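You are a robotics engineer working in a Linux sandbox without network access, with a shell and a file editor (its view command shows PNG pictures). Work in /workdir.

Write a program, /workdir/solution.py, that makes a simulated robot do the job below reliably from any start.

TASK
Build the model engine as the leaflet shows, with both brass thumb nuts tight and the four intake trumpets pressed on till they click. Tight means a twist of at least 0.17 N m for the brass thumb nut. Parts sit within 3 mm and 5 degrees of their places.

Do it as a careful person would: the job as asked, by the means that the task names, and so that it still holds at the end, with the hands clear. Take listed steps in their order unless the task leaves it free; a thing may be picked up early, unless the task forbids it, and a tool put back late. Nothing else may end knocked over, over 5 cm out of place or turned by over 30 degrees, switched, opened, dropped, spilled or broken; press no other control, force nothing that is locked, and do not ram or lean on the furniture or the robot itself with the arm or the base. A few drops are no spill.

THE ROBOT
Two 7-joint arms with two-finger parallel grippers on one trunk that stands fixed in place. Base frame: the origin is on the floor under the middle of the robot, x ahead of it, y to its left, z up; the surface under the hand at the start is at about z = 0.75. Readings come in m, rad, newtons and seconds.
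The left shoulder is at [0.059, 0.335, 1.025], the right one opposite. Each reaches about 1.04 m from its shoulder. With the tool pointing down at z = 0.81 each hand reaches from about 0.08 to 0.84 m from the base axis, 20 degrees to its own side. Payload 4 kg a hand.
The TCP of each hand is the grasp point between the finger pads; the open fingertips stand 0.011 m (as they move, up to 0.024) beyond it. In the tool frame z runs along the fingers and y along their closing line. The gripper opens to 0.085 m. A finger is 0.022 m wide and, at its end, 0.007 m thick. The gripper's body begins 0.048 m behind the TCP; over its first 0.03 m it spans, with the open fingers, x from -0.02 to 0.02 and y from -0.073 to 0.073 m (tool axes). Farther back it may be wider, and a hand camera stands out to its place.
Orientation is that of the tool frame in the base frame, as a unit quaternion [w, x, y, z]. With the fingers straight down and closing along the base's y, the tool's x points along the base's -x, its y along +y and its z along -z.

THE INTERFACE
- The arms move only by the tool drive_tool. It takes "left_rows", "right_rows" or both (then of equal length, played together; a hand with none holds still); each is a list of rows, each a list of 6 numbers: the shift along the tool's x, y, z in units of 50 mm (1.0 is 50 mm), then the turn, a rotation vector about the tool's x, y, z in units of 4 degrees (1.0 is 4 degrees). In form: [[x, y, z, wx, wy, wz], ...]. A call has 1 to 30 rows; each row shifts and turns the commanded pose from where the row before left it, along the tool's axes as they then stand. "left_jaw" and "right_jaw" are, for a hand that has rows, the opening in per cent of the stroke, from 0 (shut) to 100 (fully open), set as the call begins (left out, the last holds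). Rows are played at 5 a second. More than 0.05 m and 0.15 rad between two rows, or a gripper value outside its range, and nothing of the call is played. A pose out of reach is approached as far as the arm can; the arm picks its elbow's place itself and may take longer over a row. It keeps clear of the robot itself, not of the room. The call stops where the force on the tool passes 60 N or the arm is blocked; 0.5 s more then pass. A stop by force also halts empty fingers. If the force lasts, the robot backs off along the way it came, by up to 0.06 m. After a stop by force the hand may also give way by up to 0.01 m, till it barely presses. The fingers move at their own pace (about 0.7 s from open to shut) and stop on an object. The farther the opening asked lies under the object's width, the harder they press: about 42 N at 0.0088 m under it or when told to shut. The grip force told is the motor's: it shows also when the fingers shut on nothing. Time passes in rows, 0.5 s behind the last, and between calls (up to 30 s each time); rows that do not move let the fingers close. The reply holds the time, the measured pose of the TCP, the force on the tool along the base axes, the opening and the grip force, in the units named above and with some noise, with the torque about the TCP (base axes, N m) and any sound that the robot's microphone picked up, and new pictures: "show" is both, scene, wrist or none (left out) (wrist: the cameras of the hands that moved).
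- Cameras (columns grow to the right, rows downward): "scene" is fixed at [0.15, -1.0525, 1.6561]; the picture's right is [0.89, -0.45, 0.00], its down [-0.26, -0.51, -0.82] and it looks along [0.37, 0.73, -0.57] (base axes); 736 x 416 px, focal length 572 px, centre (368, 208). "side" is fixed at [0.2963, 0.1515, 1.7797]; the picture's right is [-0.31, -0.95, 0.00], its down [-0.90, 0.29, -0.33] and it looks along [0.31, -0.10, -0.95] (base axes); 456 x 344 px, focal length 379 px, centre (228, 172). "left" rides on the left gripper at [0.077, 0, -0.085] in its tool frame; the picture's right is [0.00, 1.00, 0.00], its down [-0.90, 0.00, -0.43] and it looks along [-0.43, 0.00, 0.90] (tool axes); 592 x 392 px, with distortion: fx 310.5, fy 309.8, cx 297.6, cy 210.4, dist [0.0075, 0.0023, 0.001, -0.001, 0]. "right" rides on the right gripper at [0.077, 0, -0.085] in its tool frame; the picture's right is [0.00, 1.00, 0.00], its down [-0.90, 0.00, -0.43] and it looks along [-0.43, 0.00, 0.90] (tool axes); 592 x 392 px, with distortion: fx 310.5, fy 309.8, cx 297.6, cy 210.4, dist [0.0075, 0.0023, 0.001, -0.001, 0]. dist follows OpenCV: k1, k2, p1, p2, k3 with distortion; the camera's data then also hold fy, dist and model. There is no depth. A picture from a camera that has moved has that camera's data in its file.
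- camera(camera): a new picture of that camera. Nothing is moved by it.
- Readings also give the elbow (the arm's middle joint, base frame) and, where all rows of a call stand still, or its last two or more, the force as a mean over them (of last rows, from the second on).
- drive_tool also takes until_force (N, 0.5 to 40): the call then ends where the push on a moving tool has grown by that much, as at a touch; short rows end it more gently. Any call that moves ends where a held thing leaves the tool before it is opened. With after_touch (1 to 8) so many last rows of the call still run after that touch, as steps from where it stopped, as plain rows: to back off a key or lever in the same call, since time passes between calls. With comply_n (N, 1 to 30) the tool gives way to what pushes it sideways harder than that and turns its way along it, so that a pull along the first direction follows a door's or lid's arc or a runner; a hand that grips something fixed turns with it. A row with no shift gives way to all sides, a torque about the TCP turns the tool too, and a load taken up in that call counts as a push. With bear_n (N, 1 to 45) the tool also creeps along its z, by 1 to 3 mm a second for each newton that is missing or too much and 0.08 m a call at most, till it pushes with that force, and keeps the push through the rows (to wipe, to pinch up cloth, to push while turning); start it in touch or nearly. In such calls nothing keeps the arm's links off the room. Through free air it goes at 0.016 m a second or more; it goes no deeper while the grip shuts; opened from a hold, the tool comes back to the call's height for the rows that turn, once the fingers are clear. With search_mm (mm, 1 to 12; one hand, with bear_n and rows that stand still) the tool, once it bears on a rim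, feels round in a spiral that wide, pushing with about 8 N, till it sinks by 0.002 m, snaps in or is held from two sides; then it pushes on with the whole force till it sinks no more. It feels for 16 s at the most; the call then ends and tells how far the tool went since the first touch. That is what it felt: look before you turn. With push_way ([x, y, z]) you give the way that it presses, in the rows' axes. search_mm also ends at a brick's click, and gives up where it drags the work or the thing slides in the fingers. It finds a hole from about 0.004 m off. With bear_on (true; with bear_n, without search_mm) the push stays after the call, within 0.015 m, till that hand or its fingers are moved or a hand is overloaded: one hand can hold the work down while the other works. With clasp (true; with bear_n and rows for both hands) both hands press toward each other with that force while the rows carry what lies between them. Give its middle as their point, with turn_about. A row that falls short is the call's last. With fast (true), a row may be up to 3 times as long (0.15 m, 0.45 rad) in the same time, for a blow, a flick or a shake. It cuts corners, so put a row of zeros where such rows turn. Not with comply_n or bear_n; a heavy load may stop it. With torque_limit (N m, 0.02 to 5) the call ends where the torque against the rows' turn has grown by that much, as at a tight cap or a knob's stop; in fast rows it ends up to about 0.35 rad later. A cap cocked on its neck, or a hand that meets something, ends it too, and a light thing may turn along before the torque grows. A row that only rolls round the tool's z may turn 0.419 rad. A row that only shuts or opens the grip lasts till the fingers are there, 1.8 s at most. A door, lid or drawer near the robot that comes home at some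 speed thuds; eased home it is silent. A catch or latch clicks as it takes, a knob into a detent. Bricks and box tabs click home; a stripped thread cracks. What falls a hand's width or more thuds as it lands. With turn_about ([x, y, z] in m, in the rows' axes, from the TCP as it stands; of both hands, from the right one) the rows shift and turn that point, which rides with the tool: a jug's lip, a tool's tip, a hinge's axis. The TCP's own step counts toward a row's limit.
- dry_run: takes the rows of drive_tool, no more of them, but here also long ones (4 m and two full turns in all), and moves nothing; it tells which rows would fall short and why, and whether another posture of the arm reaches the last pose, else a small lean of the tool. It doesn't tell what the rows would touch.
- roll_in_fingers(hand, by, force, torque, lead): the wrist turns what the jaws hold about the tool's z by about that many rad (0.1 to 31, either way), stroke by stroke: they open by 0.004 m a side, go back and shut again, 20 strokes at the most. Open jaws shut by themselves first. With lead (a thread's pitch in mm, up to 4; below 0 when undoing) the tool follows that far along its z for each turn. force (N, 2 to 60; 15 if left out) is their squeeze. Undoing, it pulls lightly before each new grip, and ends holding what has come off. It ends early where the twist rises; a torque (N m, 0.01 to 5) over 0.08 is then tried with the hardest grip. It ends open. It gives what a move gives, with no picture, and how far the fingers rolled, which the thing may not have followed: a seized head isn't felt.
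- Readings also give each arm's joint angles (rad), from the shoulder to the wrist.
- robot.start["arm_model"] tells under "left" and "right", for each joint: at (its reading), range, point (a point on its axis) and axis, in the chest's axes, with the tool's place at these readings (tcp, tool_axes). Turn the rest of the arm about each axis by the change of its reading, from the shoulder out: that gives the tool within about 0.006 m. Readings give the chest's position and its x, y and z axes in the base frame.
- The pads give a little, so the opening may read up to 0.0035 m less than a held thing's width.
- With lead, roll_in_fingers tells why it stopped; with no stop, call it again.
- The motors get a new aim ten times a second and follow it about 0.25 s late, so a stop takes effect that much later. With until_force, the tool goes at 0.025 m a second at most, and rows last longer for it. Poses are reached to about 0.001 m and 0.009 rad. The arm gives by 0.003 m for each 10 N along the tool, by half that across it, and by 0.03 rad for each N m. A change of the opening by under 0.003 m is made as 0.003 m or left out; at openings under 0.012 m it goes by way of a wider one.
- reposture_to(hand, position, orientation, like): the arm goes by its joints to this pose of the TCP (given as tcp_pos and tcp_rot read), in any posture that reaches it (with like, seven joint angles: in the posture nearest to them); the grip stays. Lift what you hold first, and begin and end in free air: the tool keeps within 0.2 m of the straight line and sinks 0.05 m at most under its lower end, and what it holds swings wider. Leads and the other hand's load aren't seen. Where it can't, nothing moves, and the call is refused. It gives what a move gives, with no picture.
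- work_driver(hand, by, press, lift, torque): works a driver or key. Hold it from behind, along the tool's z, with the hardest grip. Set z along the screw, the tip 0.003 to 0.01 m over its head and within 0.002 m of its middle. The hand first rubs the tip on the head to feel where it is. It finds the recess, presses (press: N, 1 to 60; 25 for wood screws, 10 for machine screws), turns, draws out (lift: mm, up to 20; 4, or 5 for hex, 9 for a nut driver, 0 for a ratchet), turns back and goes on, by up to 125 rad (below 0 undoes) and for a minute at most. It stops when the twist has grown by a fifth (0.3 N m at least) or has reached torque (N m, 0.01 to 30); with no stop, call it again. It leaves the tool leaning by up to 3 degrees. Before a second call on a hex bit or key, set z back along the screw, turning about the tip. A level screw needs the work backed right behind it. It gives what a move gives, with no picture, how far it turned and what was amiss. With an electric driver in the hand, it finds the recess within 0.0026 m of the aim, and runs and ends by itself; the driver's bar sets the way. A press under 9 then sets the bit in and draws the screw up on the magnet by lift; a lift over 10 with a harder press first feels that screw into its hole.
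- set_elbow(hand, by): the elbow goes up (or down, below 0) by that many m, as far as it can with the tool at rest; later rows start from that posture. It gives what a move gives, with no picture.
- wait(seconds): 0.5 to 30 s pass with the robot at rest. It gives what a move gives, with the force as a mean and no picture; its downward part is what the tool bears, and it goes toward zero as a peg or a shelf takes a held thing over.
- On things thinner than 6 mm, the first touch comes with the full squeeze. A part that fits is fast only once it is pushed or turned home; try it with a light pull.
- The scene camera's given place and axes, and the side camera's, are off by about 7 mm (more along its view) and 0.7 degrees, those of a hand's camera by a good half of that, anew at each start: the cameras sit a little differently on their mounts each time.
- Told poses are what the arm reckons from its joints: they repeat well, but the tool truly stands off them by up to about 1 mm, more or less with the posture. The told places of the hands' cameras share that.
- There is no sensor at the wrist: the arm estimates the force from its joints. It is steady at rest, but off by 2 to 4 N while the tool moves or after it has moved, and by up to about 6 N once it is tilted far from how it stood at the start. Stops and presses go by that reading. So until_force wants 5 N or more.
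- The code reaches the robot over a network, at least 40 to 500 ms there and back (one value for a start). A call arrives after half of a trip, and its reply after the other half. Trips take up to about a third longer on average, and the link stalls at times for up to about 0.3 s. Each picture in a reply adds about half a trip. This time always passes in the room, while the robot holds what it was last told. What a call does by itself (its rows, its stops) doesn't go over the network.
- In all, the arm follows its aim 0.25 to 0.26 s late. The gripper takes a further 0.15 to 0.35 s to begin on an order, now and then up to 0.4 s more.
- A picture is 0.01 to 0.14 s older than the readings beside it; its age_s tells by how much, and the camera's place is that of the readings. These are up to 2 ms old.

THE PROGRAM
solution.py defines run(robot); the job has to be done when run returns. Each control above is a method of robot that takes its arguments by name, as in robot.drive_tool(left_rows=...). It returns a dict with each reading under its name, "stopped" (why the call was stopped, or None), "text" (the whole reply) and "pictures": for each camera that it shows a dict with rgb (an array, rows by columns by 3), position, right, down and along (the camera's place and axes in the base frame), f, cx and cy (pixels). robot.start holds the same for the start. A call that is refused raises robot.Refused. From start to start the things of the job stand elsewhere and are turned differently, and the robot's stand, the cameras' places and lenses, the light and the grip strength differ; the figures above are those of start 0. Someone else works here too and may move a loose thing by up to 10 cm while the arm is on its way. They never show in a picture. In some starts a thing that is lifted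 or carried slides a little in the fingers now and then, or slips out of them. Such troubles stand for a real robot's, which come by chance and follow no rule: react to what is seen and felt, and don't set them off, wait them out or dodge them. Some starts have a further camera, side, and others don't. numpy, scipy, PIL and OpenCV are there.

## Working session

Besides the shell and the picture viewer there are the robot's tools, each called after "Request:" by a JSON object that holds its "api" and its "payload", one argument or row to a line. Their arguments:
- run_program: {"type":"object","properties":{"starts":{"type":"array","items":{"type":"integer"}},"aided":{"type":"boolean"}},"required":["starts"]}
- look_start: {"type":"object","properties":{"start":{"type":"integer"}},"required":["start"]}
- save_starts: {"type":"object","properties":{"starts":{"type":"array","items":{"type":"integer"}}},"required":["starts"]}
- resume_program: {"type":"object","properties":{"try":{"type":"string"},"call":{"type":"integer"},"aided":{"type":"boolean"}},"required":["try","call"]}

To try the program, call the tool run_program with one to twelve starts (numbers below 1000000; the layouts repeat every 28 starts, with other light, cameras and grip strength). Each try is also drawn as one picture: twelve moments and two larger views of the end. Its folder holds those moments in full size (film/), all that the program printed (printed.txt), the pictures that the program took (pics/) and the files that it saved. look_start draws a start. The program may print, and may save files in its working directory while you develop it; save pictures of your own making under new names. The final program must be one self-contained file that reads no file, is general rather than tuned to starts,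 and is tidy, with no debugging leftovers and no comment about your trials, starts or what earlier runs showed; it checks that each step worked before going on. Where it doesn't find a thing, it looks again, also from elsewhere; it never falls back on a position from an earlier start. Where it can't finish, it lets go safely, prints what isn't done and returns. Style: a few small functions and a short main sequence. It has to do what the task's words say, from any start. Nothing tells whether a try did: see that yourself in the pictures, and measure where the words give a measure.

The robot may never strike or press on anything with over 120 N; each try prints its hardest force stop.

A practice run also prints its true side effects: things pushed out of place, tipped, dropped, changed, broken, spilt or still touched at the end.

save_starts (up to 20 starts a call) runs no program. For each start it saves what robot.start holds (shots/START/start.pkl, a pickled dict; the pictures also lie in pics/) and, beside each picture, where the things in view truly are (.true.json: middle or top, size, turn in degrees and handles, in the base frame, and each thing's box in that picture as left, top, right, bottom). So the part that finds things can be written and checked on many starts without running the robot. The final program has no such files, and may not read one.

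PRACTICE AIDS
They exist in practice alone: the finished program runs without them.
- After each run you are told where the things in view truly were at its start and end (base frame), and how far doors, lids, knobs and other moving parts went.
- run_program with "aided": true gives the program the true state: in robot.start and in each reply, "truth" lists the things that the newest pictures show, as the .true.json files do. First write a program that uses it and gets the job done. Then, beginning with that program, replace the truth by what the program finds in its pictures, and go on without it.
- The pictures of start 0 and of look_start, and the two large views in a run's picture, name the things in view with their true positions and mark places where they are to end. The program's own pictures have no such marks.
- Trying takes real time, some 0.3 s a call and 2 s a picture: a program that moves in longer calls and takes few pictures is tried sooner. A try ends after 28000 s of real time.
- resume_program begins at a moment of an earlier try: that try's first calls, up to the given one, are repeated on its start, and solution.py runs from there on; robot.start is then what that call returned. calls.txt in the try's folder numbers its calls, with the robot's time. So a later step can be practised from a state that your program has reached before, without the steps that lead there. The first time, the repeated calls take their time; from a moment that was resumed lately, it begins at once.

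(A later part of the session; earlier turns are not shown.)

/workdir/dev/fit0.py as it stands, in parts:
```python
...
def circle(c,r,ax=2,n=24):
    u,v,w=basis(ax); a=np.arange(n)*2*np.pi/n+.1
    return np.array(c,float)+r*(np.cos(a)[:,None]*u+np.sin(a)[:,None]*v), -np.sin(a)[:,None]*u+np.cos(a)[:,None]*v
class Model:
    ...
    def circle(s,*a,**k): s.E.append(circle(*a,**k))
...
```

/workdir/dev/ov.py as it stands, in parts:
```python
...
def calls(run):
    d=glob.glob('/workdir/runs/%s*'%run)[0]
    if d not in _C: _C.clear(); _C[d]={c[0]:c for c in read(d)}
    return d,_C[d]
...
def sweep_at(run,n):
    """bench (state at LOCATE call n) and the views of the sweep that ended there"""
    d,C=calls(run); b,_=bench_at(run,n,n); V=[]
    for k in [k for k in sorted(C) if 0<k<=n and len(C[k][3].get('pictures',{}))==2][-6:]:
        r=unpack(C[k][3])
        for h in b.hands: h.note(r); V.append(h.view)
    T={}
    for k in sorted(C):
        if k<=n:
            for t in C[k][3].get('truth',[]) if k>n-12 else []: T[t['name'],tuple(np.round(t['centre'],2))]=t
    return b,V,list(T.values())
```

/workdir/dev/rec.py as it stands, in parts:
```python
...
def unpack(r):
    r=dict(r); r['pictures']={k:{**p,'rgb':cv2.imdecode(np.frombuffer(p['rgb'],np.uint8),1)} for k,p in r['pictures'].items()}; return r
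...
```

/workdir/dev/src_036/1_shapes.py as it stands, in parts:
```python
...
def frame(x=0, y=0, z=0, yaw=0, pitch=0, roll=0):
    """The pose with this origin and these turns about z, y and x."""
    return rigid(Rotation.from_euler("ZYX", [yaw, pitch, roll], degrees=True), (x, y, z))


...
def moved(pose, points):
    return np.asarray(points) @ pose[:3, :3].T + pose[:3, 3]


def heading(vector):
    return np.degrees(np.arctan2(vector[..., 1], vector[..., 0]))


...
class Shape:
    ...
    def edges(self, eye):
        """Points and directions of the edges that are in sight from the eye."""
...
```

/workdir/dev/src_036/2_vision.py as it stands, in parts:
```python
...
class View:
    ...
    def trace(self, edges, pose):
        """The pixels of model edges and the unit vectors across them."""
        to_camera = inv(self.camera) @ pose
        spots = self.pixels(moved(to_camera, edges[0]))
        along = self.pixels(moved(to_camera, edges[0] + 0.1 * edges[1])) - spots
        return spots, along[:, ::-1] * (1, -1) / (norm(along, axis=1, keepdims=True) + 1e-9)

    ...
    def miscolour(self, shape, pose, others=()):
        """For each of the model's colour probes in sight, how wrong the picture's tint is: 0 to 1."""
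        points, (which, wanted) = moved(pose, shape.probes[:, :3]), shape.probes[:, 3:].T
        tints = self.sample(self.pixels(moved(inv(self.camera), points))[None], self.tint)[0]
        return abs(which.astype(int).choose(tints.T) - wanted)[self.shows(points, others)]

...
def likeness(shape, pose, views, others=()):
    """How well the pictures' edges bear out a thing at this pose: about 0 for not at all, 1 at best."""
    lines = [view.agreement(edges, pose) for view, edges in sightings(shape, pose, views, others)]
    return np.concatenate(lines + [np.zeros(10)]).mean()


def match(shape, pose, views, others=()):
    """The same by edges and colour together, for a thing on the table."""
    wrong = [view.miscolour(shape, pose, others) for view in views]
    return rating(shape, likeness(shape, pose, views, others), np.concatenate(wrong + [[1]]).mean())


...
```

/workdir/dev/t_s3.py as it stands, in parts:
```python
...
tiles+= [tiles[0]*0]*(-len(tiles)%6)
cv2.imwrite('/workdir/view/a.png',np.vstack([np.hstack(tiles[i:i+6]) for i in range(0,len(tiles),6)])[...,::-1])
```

```bash
cd /workdir; ls -la runs | tail -8; ls dev/cache | grep d036; free -m; df -h /workdir /tmp | cat; for r in runs/036*; do echo == $r; ls $r | head -5; grep "SCEN\|DROPPED\|PRINT\|TRUE\|FOUND\|FAILED\|END\|SEATED\|TOOK BACK" $r/log.txt | cut -c1-170; done
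```

```text
drwxr-xr-x  4 agent agent 4096 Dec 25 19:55 034_start111
drwxr-xr-x  4 agent agent 4096 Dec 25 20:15 035_start43
drwxr-xr-x  4 agent agent 4096 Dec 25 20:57 036_start112
drwxr-xr-x  4 agent agent 4096 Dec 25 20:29 036_start113
drwxr-xr-x  4 agent agent 4096 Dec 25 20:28 036_start114
drwxr-xr-x  4 agent agent 4096 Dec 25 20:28 036_start116
drwxr-xr-x  4 agent agent 4096 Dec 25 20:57 036_start117
drwxr-xr-x  4 agent agent 4096 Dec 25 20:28 036_start118
d036_0
d036_1
d036_2
d036_3
d036_4
d036_5
               total        used        free      shared  buff/cache   available
Mem:            3984         336        3488          13         392        3647
Swap:              0           0           0
Filesystem      Size  Used Avail Use% Mounted on
/dev/vda        252G  6.7G   75G   9% /
/dev/vda        252G  6.7G   75G   9% /
== runs/036_start112
calls.pkl
calls.txt
engine_used.py
film
film.png
   0    0 SCENARIO 1 {'block': 0.5, 'liner': 0.95, 'cover': 0.4, 'nut': 0.9}
  27   76   SEATED 0.3 crankshaft 28/16/20 [0.0 0.0 1.0 0.0 0.5 -0.2] 0.53
  36   95 DROPPED cylinder block row 10/21 over [-134.6 -95.9 156.0]
  37   96 PRINT Trouble: the cylinder block slipped out of the fingers
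  45  112    FOUND [477.5 62.6 750.0] lie 0
  45  112    TRUE [449.0 159.0 770.0] -156.0 0
  45  112    TRUE [449.0 158.0 825.0] -156.0 0
  45  112    TRUE [482.0  77.0 855.0] 169.0 0
  45  112    TRUE [478.0  62.0 770.0] 140.0 0
  47  143   NOT SEATED inf cylinder block 34/29/31 [-0.2 -0.0 0.1 0.1 -0.2 -0.0] 0.35
  65  174   SEATED 0.1 cylinder block 77/77/78 [-0.3 -0.3 0.2 0.3 0.4 0.0] 0.77
  74  187 DROPPED cylinder liner row 8/9 over [-42.0 0.0 150.0]
  75  188 PRINT Trouble: the cylinder liner slipped out of the fingers
  83  207    FOUND [815.4 185.8 749.9] lie 0
  83  207    FOUND [834.2 235.8 750.0] lie 0
  83  207    FOUND [604.7 66.9 749.6] lie 0
  83  207    TRUE [835.0 236.0 764.0] 45.0 0
  83  207    TRUE [816.0 186.0 764.0] 139.0 0
  83  207    TRUE [605.0  67.0 764.0] -81.0 0
  83  207    TRUE [ 509.0 -110.0  764.0] -155.0 0
  83  207    TRUE [ 509.0 -110.0  820.0] -155.0 0
  83  207    TRUE [567.0 -79.0 931.0] -171.0 1
  83  207    TRUE [710.0 -85.0 767.0] -25.0 85
  83  207    TRUE [722.0 -89.0 767.0] -142.0 85
  85  238   NOT SEATED inf cylinder liner 63/62/63 [0.1 -0.1 1.8 0.1 0.5 -0.0] 0.64
  96  253   NOT SEATED inf cylinder liner 64/65/66 [0.1 -0.1 1.8 0.1 0.5 -0.0] 0.65
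  97  255   NOT SEATED inf cylinder liner 56/57/56 [0.3 -0.0 1.5 0.1 0.9 -0.0] 0.57
 108  270   NOT SEATED inf cylinder liner 63/64/63 [0.2 -0.0 1.6 0.0 0.5 -0.0] 0.63
 109  273   NOT SEATED inf cylinder liner 66/66/65 [0.1 -0.1 1.7 0.1 0.5 -0.0] 0.66
 118  286   NOT SEATED inf cylinder liner 63/64/64 [0.1 -0.1 1.4 0.0 0.5 -0.0] 0.64
 118  286 PRINT Trouble: the cylinder liner is not home in its seat
 135  317    FOUND [815.4 185.7 750.1] lie 0
 135  317    FOUND [834.2 235.4 750.3] lie 0
 135  317    FOUND [604.9 66.9 749.7] lie 0
 135  317    TRUE [835.0 236.0 764.0] 45.0 0
 135  317    TRUE [816.0 186.0 764.0] 139.0 0
 135  317    TRUE [605.0  67.0 764.0] -81.0 0
 135  317    TRUE [722.0 -89.0 767.0] -142.0 85
 137  354   NOT SEATED inf cylinder liner 62/64/64 [0.2 -0.1 1.5 0.0 0.6 -0.0] 0.63
 147  368   NOT SEATED inf cylinder liner 64/65/66 [0.2 -0.1 1.6 0.0 0.6 -0.0] 0.65
 148  370   NOT SEATED inf cylinder liner 56/57/59 [0.2 -0.1 1.5 0.1 0.7 0.0] 0.56
 159  384   NOT SEATED inf cylinder liner 65/66/65 [0.1 0.1 0.9 -0.0 0.4 -0.0] 0.66
 160  387   NOT SEATED inf cylinder liner 64/65/65 [0.1 -0.1 1.2 0.1 0.4 -0.0] 0.65
 173  403   NOT SEATED inf cylinder liner 64/63/64 [0.2 0.0 1.2 0.0 0.5 -0.0] 0.65
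 173  403 PRINT Trouble: the cylinder liner is not home in its seat
 190  434    FOUND [815.5 185.7 750.0] lie 0
 190  434    FOUND [834.3 235.6 750.1] lie 0
 190  434    FOUND [604.9 66.8 749.7] lie 0
 190  434    TRUE [835.0 236.0 764.0] 45.0 0
 190  434    TRUE [816.0 186.0 764.0] 139.0 0
 190  434    TRUE [605.0  67.0 764.0] -81.0 0
 190  434    TRUE [722.0 -89.0 767.0] -142.0 85
 192  471   NOT SEATED inf cylinder liner 66/65/66 [0.2 0.0 1.3 0.0 0.5 -0.0] 0.66
 202  486   NOT SEATED inf cylinder liner 65/66/66 [0.2 0.1 1.5 -0.0 0.5 -0.0] 0.66
 203  488   NOT SEATED inf cylinder liner 56/56/56 [0.2 0.0 1.0 0.0 0.7 0.0] 0.57
 215  552   NOT SEATED inf cylinder liner 63/65/65 [0.2 -0.0 1.6 0.0 0.7 -0.0] 0.63
 216  555   NOT SEATED inf cylinder liner 65/66/66 [0.1 -0.0 1.8 -0.0 0.5 0.0] 0.66
 230  576   NOT SEATED inf cylinder liner 64/62/61 [0.1 0.0 1.3 0.0 0.5 -0.0] 0.64
 230  576 PRINT Trouble: the cylinder liner is not home in its seat
 255  631    FOUND [815.6 185.6 750.0] lie 0
 255  631    FOUND [834.4 235.4 750.2] lie 0
 255  631    FOUND [605.1 67.0 749.7] lie 0
 255  631    TRUE [835.0 236.0 764.0] 45.0 0
 255  631    TRUE [816.0 186.0 764.0] 139.0 0
 255  631    TRUE [605.0  67.0 764.0] -81.0 0
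 255  631    TRUE [722.0 -89.0 767.0] -142.0 85
 257  669   NOT SEATED inf cylinder liner 64/64/64 [0.2 0.1 1.6 0.0 0.5 -0.0] 0.64
 268  685   NOT SEATED inf cylinder liner 63/64/64 [0.1 -0.1 1.4 0.1 0.4 -0.0] 0.64
 269  688   NOT SEATED inf cylinder liner 57/59/59 [0.1 -0.1 1.0 0.1 0.4 -0.0] 0.58
 284  708   NOT SEATED inf cylinder liner 62/62/63 [0.2 0.1 1.3 -0.0 0.5 -0.0] 0.63
 285  710   NOT SEATED inf cylinder liner 60/59/50 [0.1 0.0 1.4 0.0 0.5 -0.0] 0.60
 300  731   NOT SEATED inf cylinder liner 66/66/65 [0.2 0.1 1.6 -0.0 0.5 -0.0] 0.66
 300  731 PRINT Trouble: the cylinder liner is not home in its seat
 325  786    FOUND [815.5 185.5 750.2] lie 0
 325  786    FOUND [834.3 235.4 750.4] lie 0
 325  786    FOUND [605.0 67.0 749.7] lie 0
 325  786    TRUE [835.0 236.0 764.0] 45.0 0
 325  786    TRUE [816.0 186.0 764.0] 139.0 0
 325  786    TRUE [605.0  67.0 764.0] -81.0 0
 325  786    TRUE [722.0 -89.0 767.0] -142.0 85
 327  824   NOT SEATED inf cylinder liner 66/66/66 [0.2 0.1 1.4 -0.0 0.7 0.0] 0.66
 341  844   NOT SEATED inf cylinder liner 63/66/66 [0.2 0.1 1.5 -0.0 0.6 -0.0] 0.64
 342  847   NOT SEATED inf cylinder liner 56/56/29 [0.1 0.0 1.3 0.0 0.5 -0.0] 0.56
 353  864   NOT SEATED inf cylinder liner 63/63/63 [0.2 -0.1 1.7 0.0 0.6 -0.0] 0.63
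 354  867   NOT SEATED inf cylinder liner 63/63/45 [0.1 -0.1 1.6 0.1 0.6 -0.0] 0.64
 364  884   NOT SEATED inf cylinder liner 63/64/61 [0.2 -0.1 1.6 0.0 0.6 0.0] 0.63
 364  884 PRINT Trouble: the cylinder liner is not home in its seat
 364  884 FAILED cylinder liner
 368  890 END {'cover': 0.4, 'nut': 0.9}
== runs/036_start113
calls.pkl
engine_used.py
log.txt
pics
printed.txt
   0    0 SCENARIO 0 {'crank': 0.9, 'liner': 0.3, 'camshaft': 0.5, 'trumpet': 0.6}
  19   63 DROPPED crankshaft row 9/10 over [0.0 0.0 166.9]
  20   64 PRINT Trouble: the crankshaft slipped out of the fingers
  28   82    FOUND [692.8 219.3 766.7] lie 0
  28   82    TRUE [746.0 110.0 775.0] -82.0 0
  28   82    TRUE [727.0 108.0 827.0] -82.0 0
  28   82    TRUE [639.0 116.0 930.0] -87.0 13
  28   82    TRUE [693.0 219.0 767.0] -45.0 90
  30  116   NOT SEATED inf crankshaft -2/1/2 [-2.6 -0.2 -1.9 0.0 -1.9 -0.2] 0.06
  50  147   SEATED 0.5 crankshaft 9/14/26 [0.1 0.4 1.8 -0.0 -0.4 0.0] 0.48
  67  178   SEATED 0.3 cylinder block 75/75/75 [-0.2 0.1 0.9 -0.0 -0.5 -0.0] 0.75
  75  190 DROPPED cylinder liner row 3/12 over [16.5 -131.8 86.7]
  76  191 PRINT Trouble: the cylinder liner slipped out of the fingers
  85  207    FOUND [599.0 298.3 750.1] lie 0
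  85  207    FOUND [737.6 245.0 750.0] lie 0
  85  207    FOUND [769.3 398.6 750.2] lie 0
  85  207    FOUND [414.6 79.0 760.0] lie 1
  85  207    TRUE [769.0 399.0 764.0] 56.0 0
  85  207    TRUE [738.0 246.0 764.0] -88.0 0
  85  207    TRUE [599.0 299.0 764.0] -89.0 0
  85  207    TRUE [422.0  84.0 764.0] 61.0 0
  85  207    TRUE [422.0  84.0 819.0] 61.0 0
  85  207    TRUE [404.0  90.0 761.0] 69.0 85
  87  236   NOT SEATED inf cylinder liner 54/58/61 [0.1 -0.5 1.5 0.3 0.3 -0.0] 0.55
 100  259   SEATED 0.1 cylinder liner 79/79/79 [-0.1 0.1 -0.3 -0.0 -0.2 -0.0] 0.79
 121  288   SEATED 0.1 cylinder liner 79/79/79 [-0.2 -0.2 -0.3 0.1 -0.4 0.0] 0.79
 138  317   SEATED 0.1 cylinder liner 84/84/29 [-0.0 0.0 -0.2 -0.0 -0.1 -0.0] 0.84
 167  373   SEATED 0.1 cylinder liner 80/80/31 [0.0 0.0 -0.2 -0.0 0.0 0.0] 0.80
 181  398   SEATED 0.2 cylinder head 47/47/32 [0.1 0.6 0.3 0.1 0.1 -0.1] 0.48
 191  414 DROPPED camshaft row 7/14 over [-36.1 -74.5 164.9]
 192  415 PRINT Trouble: the camshaft slipped out of the fingers
 200  432    FOUND [540.8 191.2 756.0] lie 0
 200  432    TRUE [481.0 194.0 757.0] 151.0 0
 200  432    TRUE [485.0 202.0 812.0] 151.0 0
 200  432    TRUE [493.0 194.0 912.0] 144.0 1
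 200  432    TRUE [541.0 191.0 756.0] 89.0 135
 202  463   NOT SEATED inf camshaft 5/2/1 [-0.4 -0.3 -1.2 0.0 -0.7 0.0] 0.02
 209  474 PRINT Trouble: the hand met something on its way to the camshaft
== runs/036_start114
calls.pkl
engine_used.py
log.txt
pics
printed.txt
   0    0 SCENARIO 3 {'liner': 0.7, 'head': 0.8, 'cover': 0.9, 'nut': 0.5}
  28   97   SEATED 0.5 crankshaft 17/16/25 [-0.0 -0.0 1.7 -0.0 -0.6 0.0] 0.53
  46  137   SEATED 0.4 cylinder block 74/74/74 [0.5 0.1 1.3 -0.1 -0.8 0.1] 0.75
  55  154 DROPPED cylinder liner row 7/11 over [-58.7 -16.3 163.8]
  56  155 PRINT Trouble: the cylinder liner slipped out of the fingers
  64  176    FOUND [818.2 281.4 750.1] lie 0
  64  176    FOUND [570.0 151.9 750.0] lie 0
  64  176    FOUND [527.9 240.2 750.1] lie 0
  64  176    FOUND [584.3 212.1 760.0] lie 1
  64  176    TRUE [528.0 239.0 764.0] 142.0 0
  64  176    TRUE [471.0 205.0 764.0] -16.0 1
  64  176    TRUE [818.0 280.0 764.0] 30.0 0
  64  176    TRUE [570.0 151.0 764.0] 82.0 0
  64  176    TRUE [471.0 205.0 819.0] -16.0 1
  64  176    TRUE [478.0 159.0 902.0] -17.0 1
  64  176    TRUE [484.0 163.0 761.0] -122.0 85
  64  176    TRUE [581.0 225.0 761.0] 104.0 86
  66  207   NOT SEATED inf cylinder liner 46/46/45 [0.2 -0.4 0.2 0.1 0.4 -0.0] 0.46
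  83  239   SEATED 0.1 cylinder liner 84/84/33 [-0.0 -0.1 -0.1 0.1 -0.3 0.0] 0.84
 101  272   SEATED 0.1 cylinder liner 84/84/31 [-0.1 -0.1 -0.2 0.1 -0.5 0.0] 0.84
 116  305   SEATED 0.1 cylinder liner 85/84/-3 [-0.0 0.1 -0.2 -0.1 -0.2 0.0] 0.85
 158  393   SEATED 0.1 cylinder liner 76/37/35 [-0.0 -0.0 -0.5 -0.0 -0.2 -0.0] 0.76
 168  414 DROPPED cylinder head row 9/12 over [0.2 55.0 162.0]
 169  416 PRINT Trouble: the cylinder head slipped out of the fingers
 177  436    FOUND [534.7 -63.3 749.5] lie 0
 177  436    TRUE [ 581.0 -206.0  767.0] -86.0 0
 177  436    TRUE [ 581.0 -206.0  821.0] -86.0 0
 177  436    TRUE [ 547.0 -109.0  892.0] -105.0 0
 177  436    TRUE [526.0 -57.0 767.0] -129.0 0
 179  469   NOT SEATED inf cylinder head 26/26/24 [0.3 -0.2 -3.7 0.3 0.0 0.3] 0.26
 184  483 PRINT Trouble: the hand met something on its way to the cylinder head
== runs/036_start116
calls.pkl
engine_used.py
log.txt
pics
printed.txt
   0    0 SCENARIO 4 {'crank': 0.8, 'block': 0.8, 'camshaft': 0.8, 'nut': 0.75}
  19   66 DROPPED crankshaft row 8/10 over [-0.0 0.0 166.9]
  20   67 PRINT Trouble: the crankshaft slipped out of the fingers
  28   84    FOUND [660.2 26.7 763.5] lie 0
  28   84    TRUE [748.0  14.0 775.0] -88.0 0
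  28   84    TRUE [729.0  13.0 825.0] -88.0 1
  28   84    TRUE [661.0  16.0 917.0] -89.0 11
  28   84    TRUE [661.0  26.0 764.0] -87.0 95
  30  119   NOT SEATED inf crankshaft 6/1/7 [-2.6 0.3 -1.3 0.0 -0.9 -0.0] 0.12
  35  134 PRINT Trouble: the hand met something on its way to the crankshaft
  53  179    FOUND [660.2 26.4 764.1] lie 0
  53  179    TRUE [661.0  26.0 764.0] -87.0 95
  58  221 PRINT Trouble: the hand met something on its way to the crankshaft
  75  258    FOUND [660.1 26.7 764.4] lie 0
  75  258    TRUE [661.0  26.0 764.0] -87.0 95
  80  299 PRINT Trouble: the hand met something on its way to the crankshaft
 105  354    FOUND [660.3 26.3 763.8] lie 0
 105  354    TRUE [661.0  26.0 764.0] -87.0 95
 110  396 PRINT Trouble: the hand met something on its way to the crankshaft
== runs/036_start117
calls.pkl
calls.txt
engine_used.py
film
film.png
   0    0 SCENARIO 5 {'block': 0.25, 'head': 0.6, 'cover': 0.7, 'trumpet': 0.8}
  25   80   SEATED 0.3 crankshaft 26/12/21 [-0.1 0.0 0.9 0.0 0.5 0.0] 0.61
  33   97 DROPPED cylinder block row 3/14 over [-194.3 9.6 149.8]
  34   98 PRINT Trouble: the cylinder block slipped out of the fingers
  42  116    FOUND [592.7 92.8 750.0] lie 0
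  42  116    TRUE [594.0  95.0 770.0] -82.0 0
  42  116    TRUE [593.0  95.0 825.0] -82.0 0
  42  116    TRUE [592.0  93.0 770.0] -83.0 0
  44  149   NOT SEATED inf cylinder block 36/36/31 [0.8 0.1 -4.1 -0.1 -0.4 -0.6] 0.36
  65  192   SEATED 0.4 cylinder block 72/72/72 [0.9 -0.1 1.2 0.1 -0.4 0.1] 0.72
  86  231   SEATED 0.2 cylinder liner 80/80/79 [0.3 -0.1 -0.8 0.1 0.7 -0.0] 0.80
 102  261   SEATED 0.4 cylinder liner 81/80/40 [0.1 -0.2 -1.5 0.2 0.4 0.0] 0.81
 116  288   SEATED 0.4 cylinder liner 80/80/80 [0.2 -0.0 -1.3 0.0 0.7 -0.0] 0.81
 135  325   SEATED 0.1 cylinder liner 66/64/61 [-0.3 0.1 -0.4 -0.0 -0.7 0.0] 0.66
 149  357 DROPPED cylinder head row 19/32 over [114.0 -6.0 153.5]
 150  358 PRINT Trouble: the cylinder head slipped out of the fingers
 159  379    FOUND [677.2 -258.9 749.6] lie 0
 159  379    TRUE [ 728.0 -402.0  767.0] 83.0 0
 159  379    TRUE [ 728.0 -403.0  822.0] 83.0 0
 159  379    TRUE [ 632.0 -269.0  915.0] -180.0 1
 159  379    TRUE [ 672.0 -249.0  767.0] -155.0 0
 161  411   NOT SEATED inf cylinder head 24/25/20 [0.2 -0.2 -3.2 0.1 1.0 0.1] 0.25
 165  421 PRINT Trouble: the hand met something on its way to the cylinder head
 182  459    FOUND [677.4 -258.9 749.5] lie 0
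 182  459    TRUE [ 672.0 -249.0  767.0] -155.0 0
 187  502 PRINT Trouble: the hand met something on its way to the cylinder head
 204  596    FOUND [677.3 -258.9 749.5] lie 0
 204  596    TRUE [ 672.0 -249.0  767.0] -155.0 0
 209  640 PRINT Trouble: the hand met something on its way to the cylinder head
 234  702    FOUND [677.5 -258.9 749.5] lie 0
 234  702    TRUE [ 672.0 -249.0  767.0] -155.0 0
 239  747 PRINT Trouble: the hand met something on its way to the cylinder head
 264  811    FOUND [677.5 -258.8 749.6] lie 0
 264  811    TRUE [ 672.0 -249.0  767.0] -155.0 0
 269  855 PRINT Trouble: the hand met something on its way to the cylinder head
 269  855 FAILED cylinder head
 273  864 END {'cover': 0.7, 'trumpet': 0.8}
== runs/036_start118
calls.pkl
engine_used.py
log.txt
pics
printed.txt
   0    0 SCENARIO 2 {'crank': 0.6, 'head': 0.4, 'camshaft': 0.95, 'trumpet': 0.95}
  15   58 PRINT Trouble: the crankshaft slipped out of the fingers
  34  125 DROPPED crankshaft row 6/10 over [4.7 20.9 185.9]
  35  126 PRINT Trouble: the crankshaft slipped out of the fingers
  51  157    FOUND [656.9 2.2 763.8] lie 0
  51  157    TRUE [717.0  -3.0 779.0] -89.0 23
  51  157    TRUE [698.0  -3.0 830.0] -89.0 23
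  51  157    TRUE [699.0  -3.0 889.0] -89.0 23
  51  157    TRUE [657.0   1.0 764.0] -88.0 126
  53  193   NOT SEATED inf crankshaft 7/3/8 [2.7 2.0 -0.2 -0.0 1.2 -0.0] 0.19
  58  211 PRINT Trouble: the hand met something on its way to the crankshaft
  75  247    FOUND [656.9 2.1 763.8] lie 0
  75  247    TRUE [657.0   1.0 764.0] -88.0 126
  80  288 PRINT Trouble: the hand met something on its way to the crankshaft
 105  337    FOUND [657.1 2.1 763.6] lie 0
 105  337    TRUE [657.0   1.0 764.0] -88.0 125
 110  378 PRINT Trouble: the hand met something on its way to the crankshaft
```

```bash
cd /workdir/dev; dmesg 2>&1 | tail -5
for r in 113 114 116 117 118; do echo == $r; grep -B4 -m2 "!! take" ../runs/036_start$r/log.txt | cut -c1-170; done
cat > pics.py <<'EOF'
"""pics.py cols run:call ... -> view/a.png"""
from ov import *
T=[]
for a in sys.argv[2:]:
    run,n=a.split(':'); r=unpack(calls(run)[1][int(n)][3])
    for k,p in r['pictures'].items():
        im=p['rgb'].copy(); cv2.putText(im,a[4:]+k[0],(3,16),0,.55,(255,255,0),2); T.append(im)
c=int(sys.argv[1]); T+=[T[0]*0]*(-len(T)%c)
cv2.imwrite('/workdir/view/a.png',np.vstack([np.hstack(T[i:i+c]) for i in range(0,len(T),c)])[...,::-1])
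EOF
```

```text
bash: line 298: dmesg: command not found
== 113
 207  472    TEXT: None | stops so far: 1, the hardest at 79 N
 208  473    TEXT: stopped in row 1 (left hand): the force on the tool passed its limit at 68 N (the readings are from after the stop); the | stops so far: 2, the hardest
 209  474    TEXT: stopped in row 2 (left hand): the force on the tool changed by as much as was asked; the commanded pose now lies on the  | stops so far: 2, the hardest
 209  474   lower left 61.4  F [-3.4 2.0 3.6] STOP
 209  474    !! take the hand met something on its way to the camshaft [] [26.9]
== 114
 179  469   NOT SEATED inf cylinder head 26/26/24 [0.3 -0.2 -3.7 0.3 0.0 0.3] 0.26
 181  474 PLAN cylinder head l cost 37 from [534.7 -63.3 -0.5] tilt 10 -> seat tilt 10 0.8s J56 [3.0 72.3]
 182  479   spot 56/56/39/39/32/32/18/18 m 8 [-0.0 -0.5 0.1 0.0 -0.0 -0.0]
 184  483   lower left 25.7  F [3.3 -1.9 -1.5] STOP
 184  483    !! take the hand met something on its way to the cylinder head [] [8.9]
== 116
  30  119   NOT SEATED inf crankshaft 6/1/7 [-2.6 0.3 -1.3 0.0 -0.9 -0.0] 0.12
  31  119 PLAN crankshaft l cost 18 from [660.2 26.7 13.5] tilt 16 -> seat tilt 10 0.8s J56 [24.1 73.4]
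  33  130   spot 20/20/15/15/12/12/11/11 m 3 [-0.7 0.6 0.3 -0.0 -0.0 -0.2]
  35  134   lower left 4.7  F [-0.3 0.6 6.4] 
  35  134    !! take the hand met something on its way to the crankshaft [] [3.9]
--
  53  179    TRUE [661.0  26.0 764.0] -87.0 95
  55  213 PLAN crankshaft l cost 34 from [660.2 26.4 14.1] tilt 2 -> seat tilt 0 4.0s J56 [31.9 73.6]
  56  217   spot 15/15/19/19/21/21/19/19 m 3 [-0.0 1.0 -0.0 0.0 -0.0 0.1]
  58  221   lower left 5.1  F [-0.9 1.1 9.3] 
  58  221    !! take the hand met something on its way to the crankshaft [] [3.7]
== 117
 161  411   NOT SEATED inf cylinder head 24/25/20 [0.2 -0.2 -3.2 0.1 1.0 0.1] 0.25
 162  411 PLAN cylinder head r cost 32 from [677.2 -258.9 -0.4] tilt 10 -> seat tilt 10 0.7s J56 [36.9 76.6]
 163  417   spot 52/52/35/35/22/22/19/19 m 9 [-0.3 -0.1 -0.1 0.0 0.0 -0.1]
 165  421   lower left 9.1  F [-0.2 -0.1 1.9] STOP
 165  421    !! take the hand met something on its way to the cylinder head [] [9.4]
--
 182  459    TRUE [ 672.0 -249.0  767.0] -155.0 0
 184  492 PLAN cylinder head r cost 40 from [677.4 -258.9 -0.5] tilt 0 -> seat tilt 0 0.8s J56 [45.4 87.1]
 185  498   spot 52/52/39/39/26/26/19/19 m 9 [0.0 -0.1 0.1 0.0 0.0 0.1]
 187  502   lower left 8.1  F [0.4 0.0 2.7] STOP
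 187  502    !! take the hand met something on its way to the cylinder head [] [9.6]
== 118
   8   14 LOCATE 24s engine [595.4 20.7 -89.9] {'block': 1, 'cover': 1, ' head': 1, 'shaft': 2, ' rest': 1, 'b nut': 2, 'umpet': 4, 'liner': 4}
  10   47 PLAN crankshaft l cost 9 from [725.0 -0.1 24.3] tilt 20 -> seat tilt 0 0.6s J56 [24.5 73.6]
  11   51   spot 56/56/48/48/15/15/14/14 m 15 [-0.8 0.2 0.1 -0.0 0.0 -0.1]
  15   58    TEXT: stopped in row 3 (left hand): the held thing left the tool; the commanded pose is now the measured one | 
  15   58    !! take the crankshaft slipped out of the fingers [] [15.8]
--
  53  193   NOT SEATED inf crankshaft 7/3/8 [2.7 2.0 -0.2 -0.0 1.2 -0.0] 0.19
  55  202 PLAN crankshaft l cost 36 from [656.9 2.2 13.8] tilt 2 -> seat tilt 0 3.6s J56 [9.1 72.7]
  56  206   spot 17/17/22/22/16/16/21/21 m 3 [-0.2 0.4 -0.1 -0.0 0.0 -0.0]
  58  211   lower left 5.8  F [-1.2 -0.4 9.9] 
  58  211    !! take the hand met something on its way to the crankshaft [] [3.9]
```

```bash
cd /workdir/dev; sed -n '/^ 202/,$p' ../runs/036_start113/log.txt | cut -c1-260; tail -8 ../runs/036_start113/log.txt >/dev/null; python pics.py 3 036_start113:206 036_start114:182 036_start116:33 036_start117:163 036_start118:56 036_start112:85
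```

```text
 202  463   eng 50 [-1.0 -0.9 -0.1 -0.1]
 202  463   NOT SEATED inf camshaft 5/2/1 [-0.4 -0.3 -1.2 0.0 -0.7 0.0] 0.02
 203  463 PLAN camshaft l cost 44 from [540.8 191.2 6.0] tilt 0 -> seat tilt 0 2.0s J56 [35.4 74.5]
 204  469   spot 7/7/8/8/6/6/2/2 m 26 [0.6 1.6 0.1 -0.0 -0.0 -0.7]
 206  472    TEXT: stopped in row 1 (left hand): the force on the tool passed its limit at 79 N (the readings are from after the stop); the | stops so far: 1, the hardest at 79 N
 207  472    TEXT: None | stops so far: 1, the hardest at 79 N
 208  473    TEXT: stopped in row 1 (left hand): the force on the tool passed its limit at 68 N (the readings are from after the stop); the | stops so far: 2, the hardest at 79 N
 209  474    TEXT: stopped in row 2 (left hand): the force on the tool changed by as much as was asked; the commanded pose now lies on the  | stops so far: 2, the hardest at 79 N
 209  474   lower left 61.4  F [-3.4 2.0 3.6] STOP
 209  474    !! take the hand met something on its way to the camshaft [] [26.9]
 209  474 PRINT Trouble: the hand met something on its way to the camshaft
 210  476    TEXT: None | stops so far: 2, the hardest at 79 N
 211  477    TEXT: None | stops so far: 2, the hardest at 79 N
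 212  478    TEXT: None | stops so far: 2, the hardest at 79 N
 213  482    TEXT: None | stops so far: 2, the hardest at 79 N
 214  484    TEXT: None | stops so far: 2, the hardest at 79 N
 215  486    TEXT: None | stops so far: 2, the hardest at 79 N
 216  488    TEXT: None | stops so far: 2, the hardest at 79 N
 217  491    TEXT: None | stops so far: 2, the hardest at 79 N
 218  494    TEXT: None | stops so far: 2, the hardest at 79 N
 219  495    TEXT: None | stops so far: 2, the hardest at 79 N
 220  496    TEXT: None | stops so far: 2, the hardest at 79 N
 221  498    TEXT: None | stops so far: 2, the hardest at 79 N
 222  500    TEXT: None | stops so far: 2, the hardest at 79 N
 223  502    TEXT: None | stops so far: 2, the hardest at 79 N
 224  504    TEXT: None | stops so far: 2, the hardest at 79 N
 225  514    TEXT: None | stops so far: 2, the hardest at 79 N
 226  525    TEXT: None | stops so far: 2, the hardest at 79 N
```

View /workdir/view/a.png

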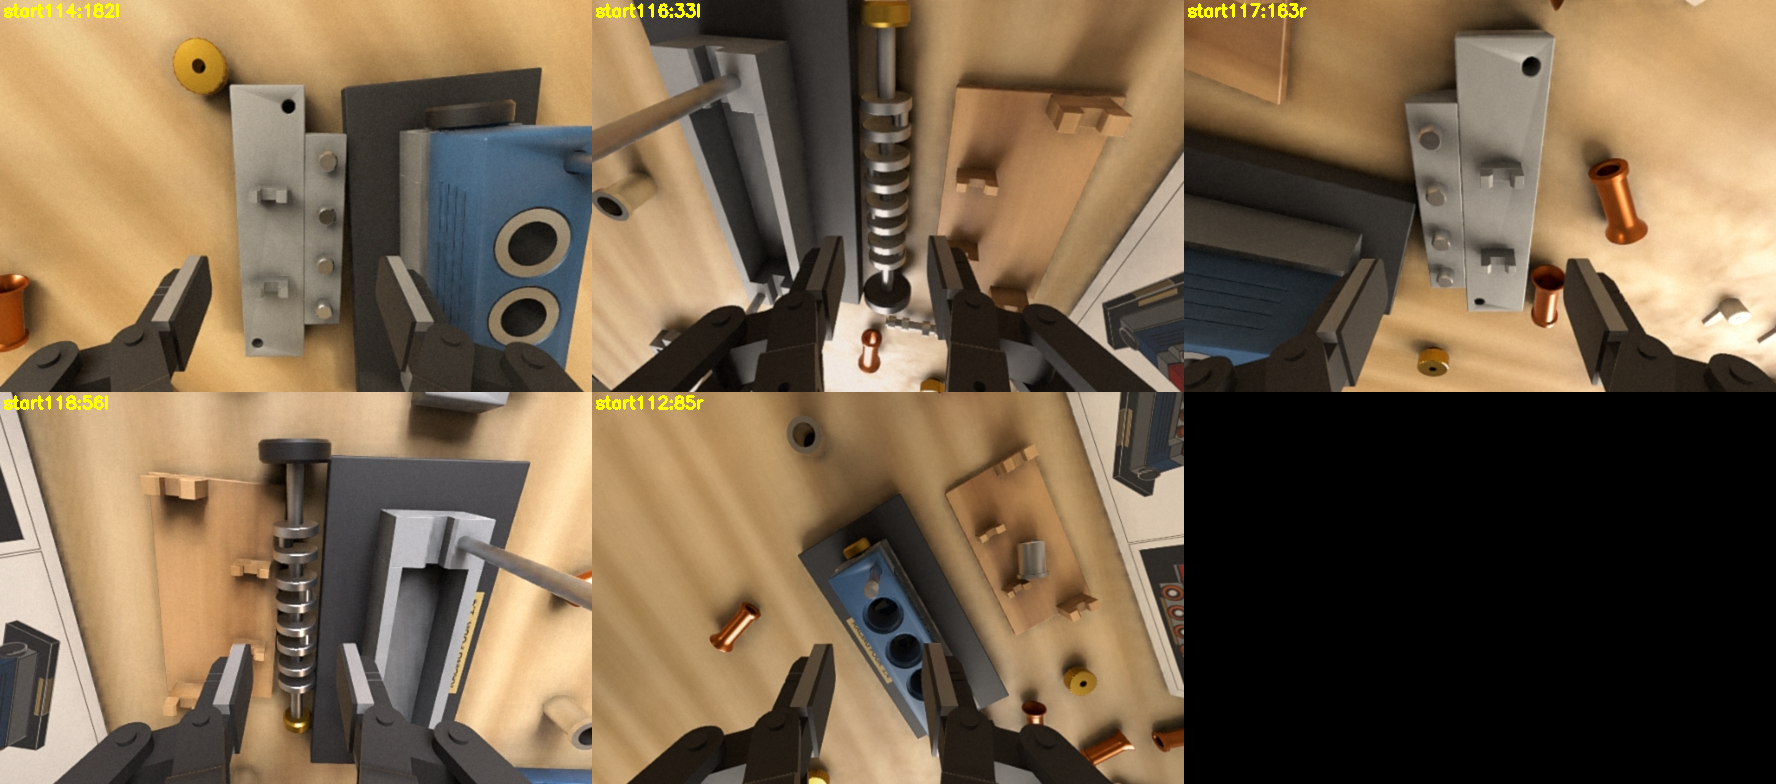

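```bash
cd /workdir/dev; cat > t_m3.py <<'EOF'
from ov import *
b,V,T=sweep_at('036_start112',83)
O=[(p.kind.shape,p.pose) for p in [b.engine]+b.loose if p.kind not in (LINER,NUT,TRUMPET,CAMSHAFT)]
lie=LINER.lies[1]; R=[]
for z in (0,4,8):
  for yaw in range(0,360,20):
    pose=fit(lie.fallen,frame(722,-89,750+z,yaw)@lie.pose,V,(20,20,3,.05,.05,20),O,np.eye(4)); R.append((likeness(lie.fallen,pose,V,O),pose))
R.sort(key=lambda r:-r[0])
for s,pose in R[:4]:
    W=[v.miscolour(lie.fallen,pose,O) for v in V]; print('%.2f'%s,'%.2f'%match(lie.fallen,pose,V,O),moved(pose,14*Z).round(1),heading(pose[:3,2]).round(),[w.round(1) for w in W if len(w)][:3])
pose=R[0][1]; tiles=[]
for v in V:
    e=v.edges(lie.fallen,pose,O)
    if len(e[0])<10: continue
    sp=v.trace(e,pose)[0]; c=sp.mean(0).astype(int); im=cv2.resize(cv2.copyMakeBorder(v.image,50,50,50,50,0)[c[1]:c[1]+100,c[0]:c[0]+100],(400,400),interpolation=cv2.INTER_CUBIC)
    for p in (sp-c+50.5)*4: cv2.circle(im,tuple(p.astype(int)),1,(0,255,0),-1)
    tiles.append(im)
tiles+=[tiles[0]*0]*(-len(tiles)%4)
cv2.imwrite('/workdir/view/a.png',np.vstack([np.hstack(tiles[i:i+4]) for i in range(0,len(tiles),4)])[...,::-1])
EOF
python t_m3.py
```

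```text
0.35 0.29 [721.4 -88.9 766.9] -107.0 [array([0.4, 0.3, 0.4, 0.5, 0.6, 0.5, 0.4, 0.5, 0.2, 1.1, 0. , 0. , 0. ]), array([0.3, 0.2, 0.9, 0.8, 0.7]), array([0.7, 0.5, 1. , 0.9, 1. , 0. , 0. , 0. ])]
0.35 0.29 [721.3 -88.9 766.9] -107.0 [array([0.4, 0.3, 0.4, 0.5, 0.6, 0.5, 0.4, 0.5, 0.2, 1.1, 0. , 0. , 0. ]), array([0.3, 0.2, 0.9, 0.8, 0.7]), array([0.7, 0.5, 1. , 0.9, 1. , 0. , 0. , 0. ])]
0.35 0.29 [721.3 -88.9 766.9] -107.0 [array([0.4, 0.3, 0.4, 0.5, 0.6, 0.5, 0.4, 0.5, 0.2, 1.1, 0. , 0. , 0. ]), array([0.3, 0.2, 0.9, 0.8, 0.7]), array([0.7, 0.5, 1. , 0.9, 1. , 0. , 0. , 0. ])]
0.35 0.29 [721.4 -88.9 766.9] -107.0 [array([0.4, 0.3, 0.4, 0.5, 0.5, 0.5, 0.4, 0.5, 0.2, 1.1, 0. , 0. , 0. ]), array([0.3, 0.2, 0.9, 0.8, 0.7]), array([0.7, 0.5, 1. , 0.9, 1. , 0. , 0. , 0. ])]
```

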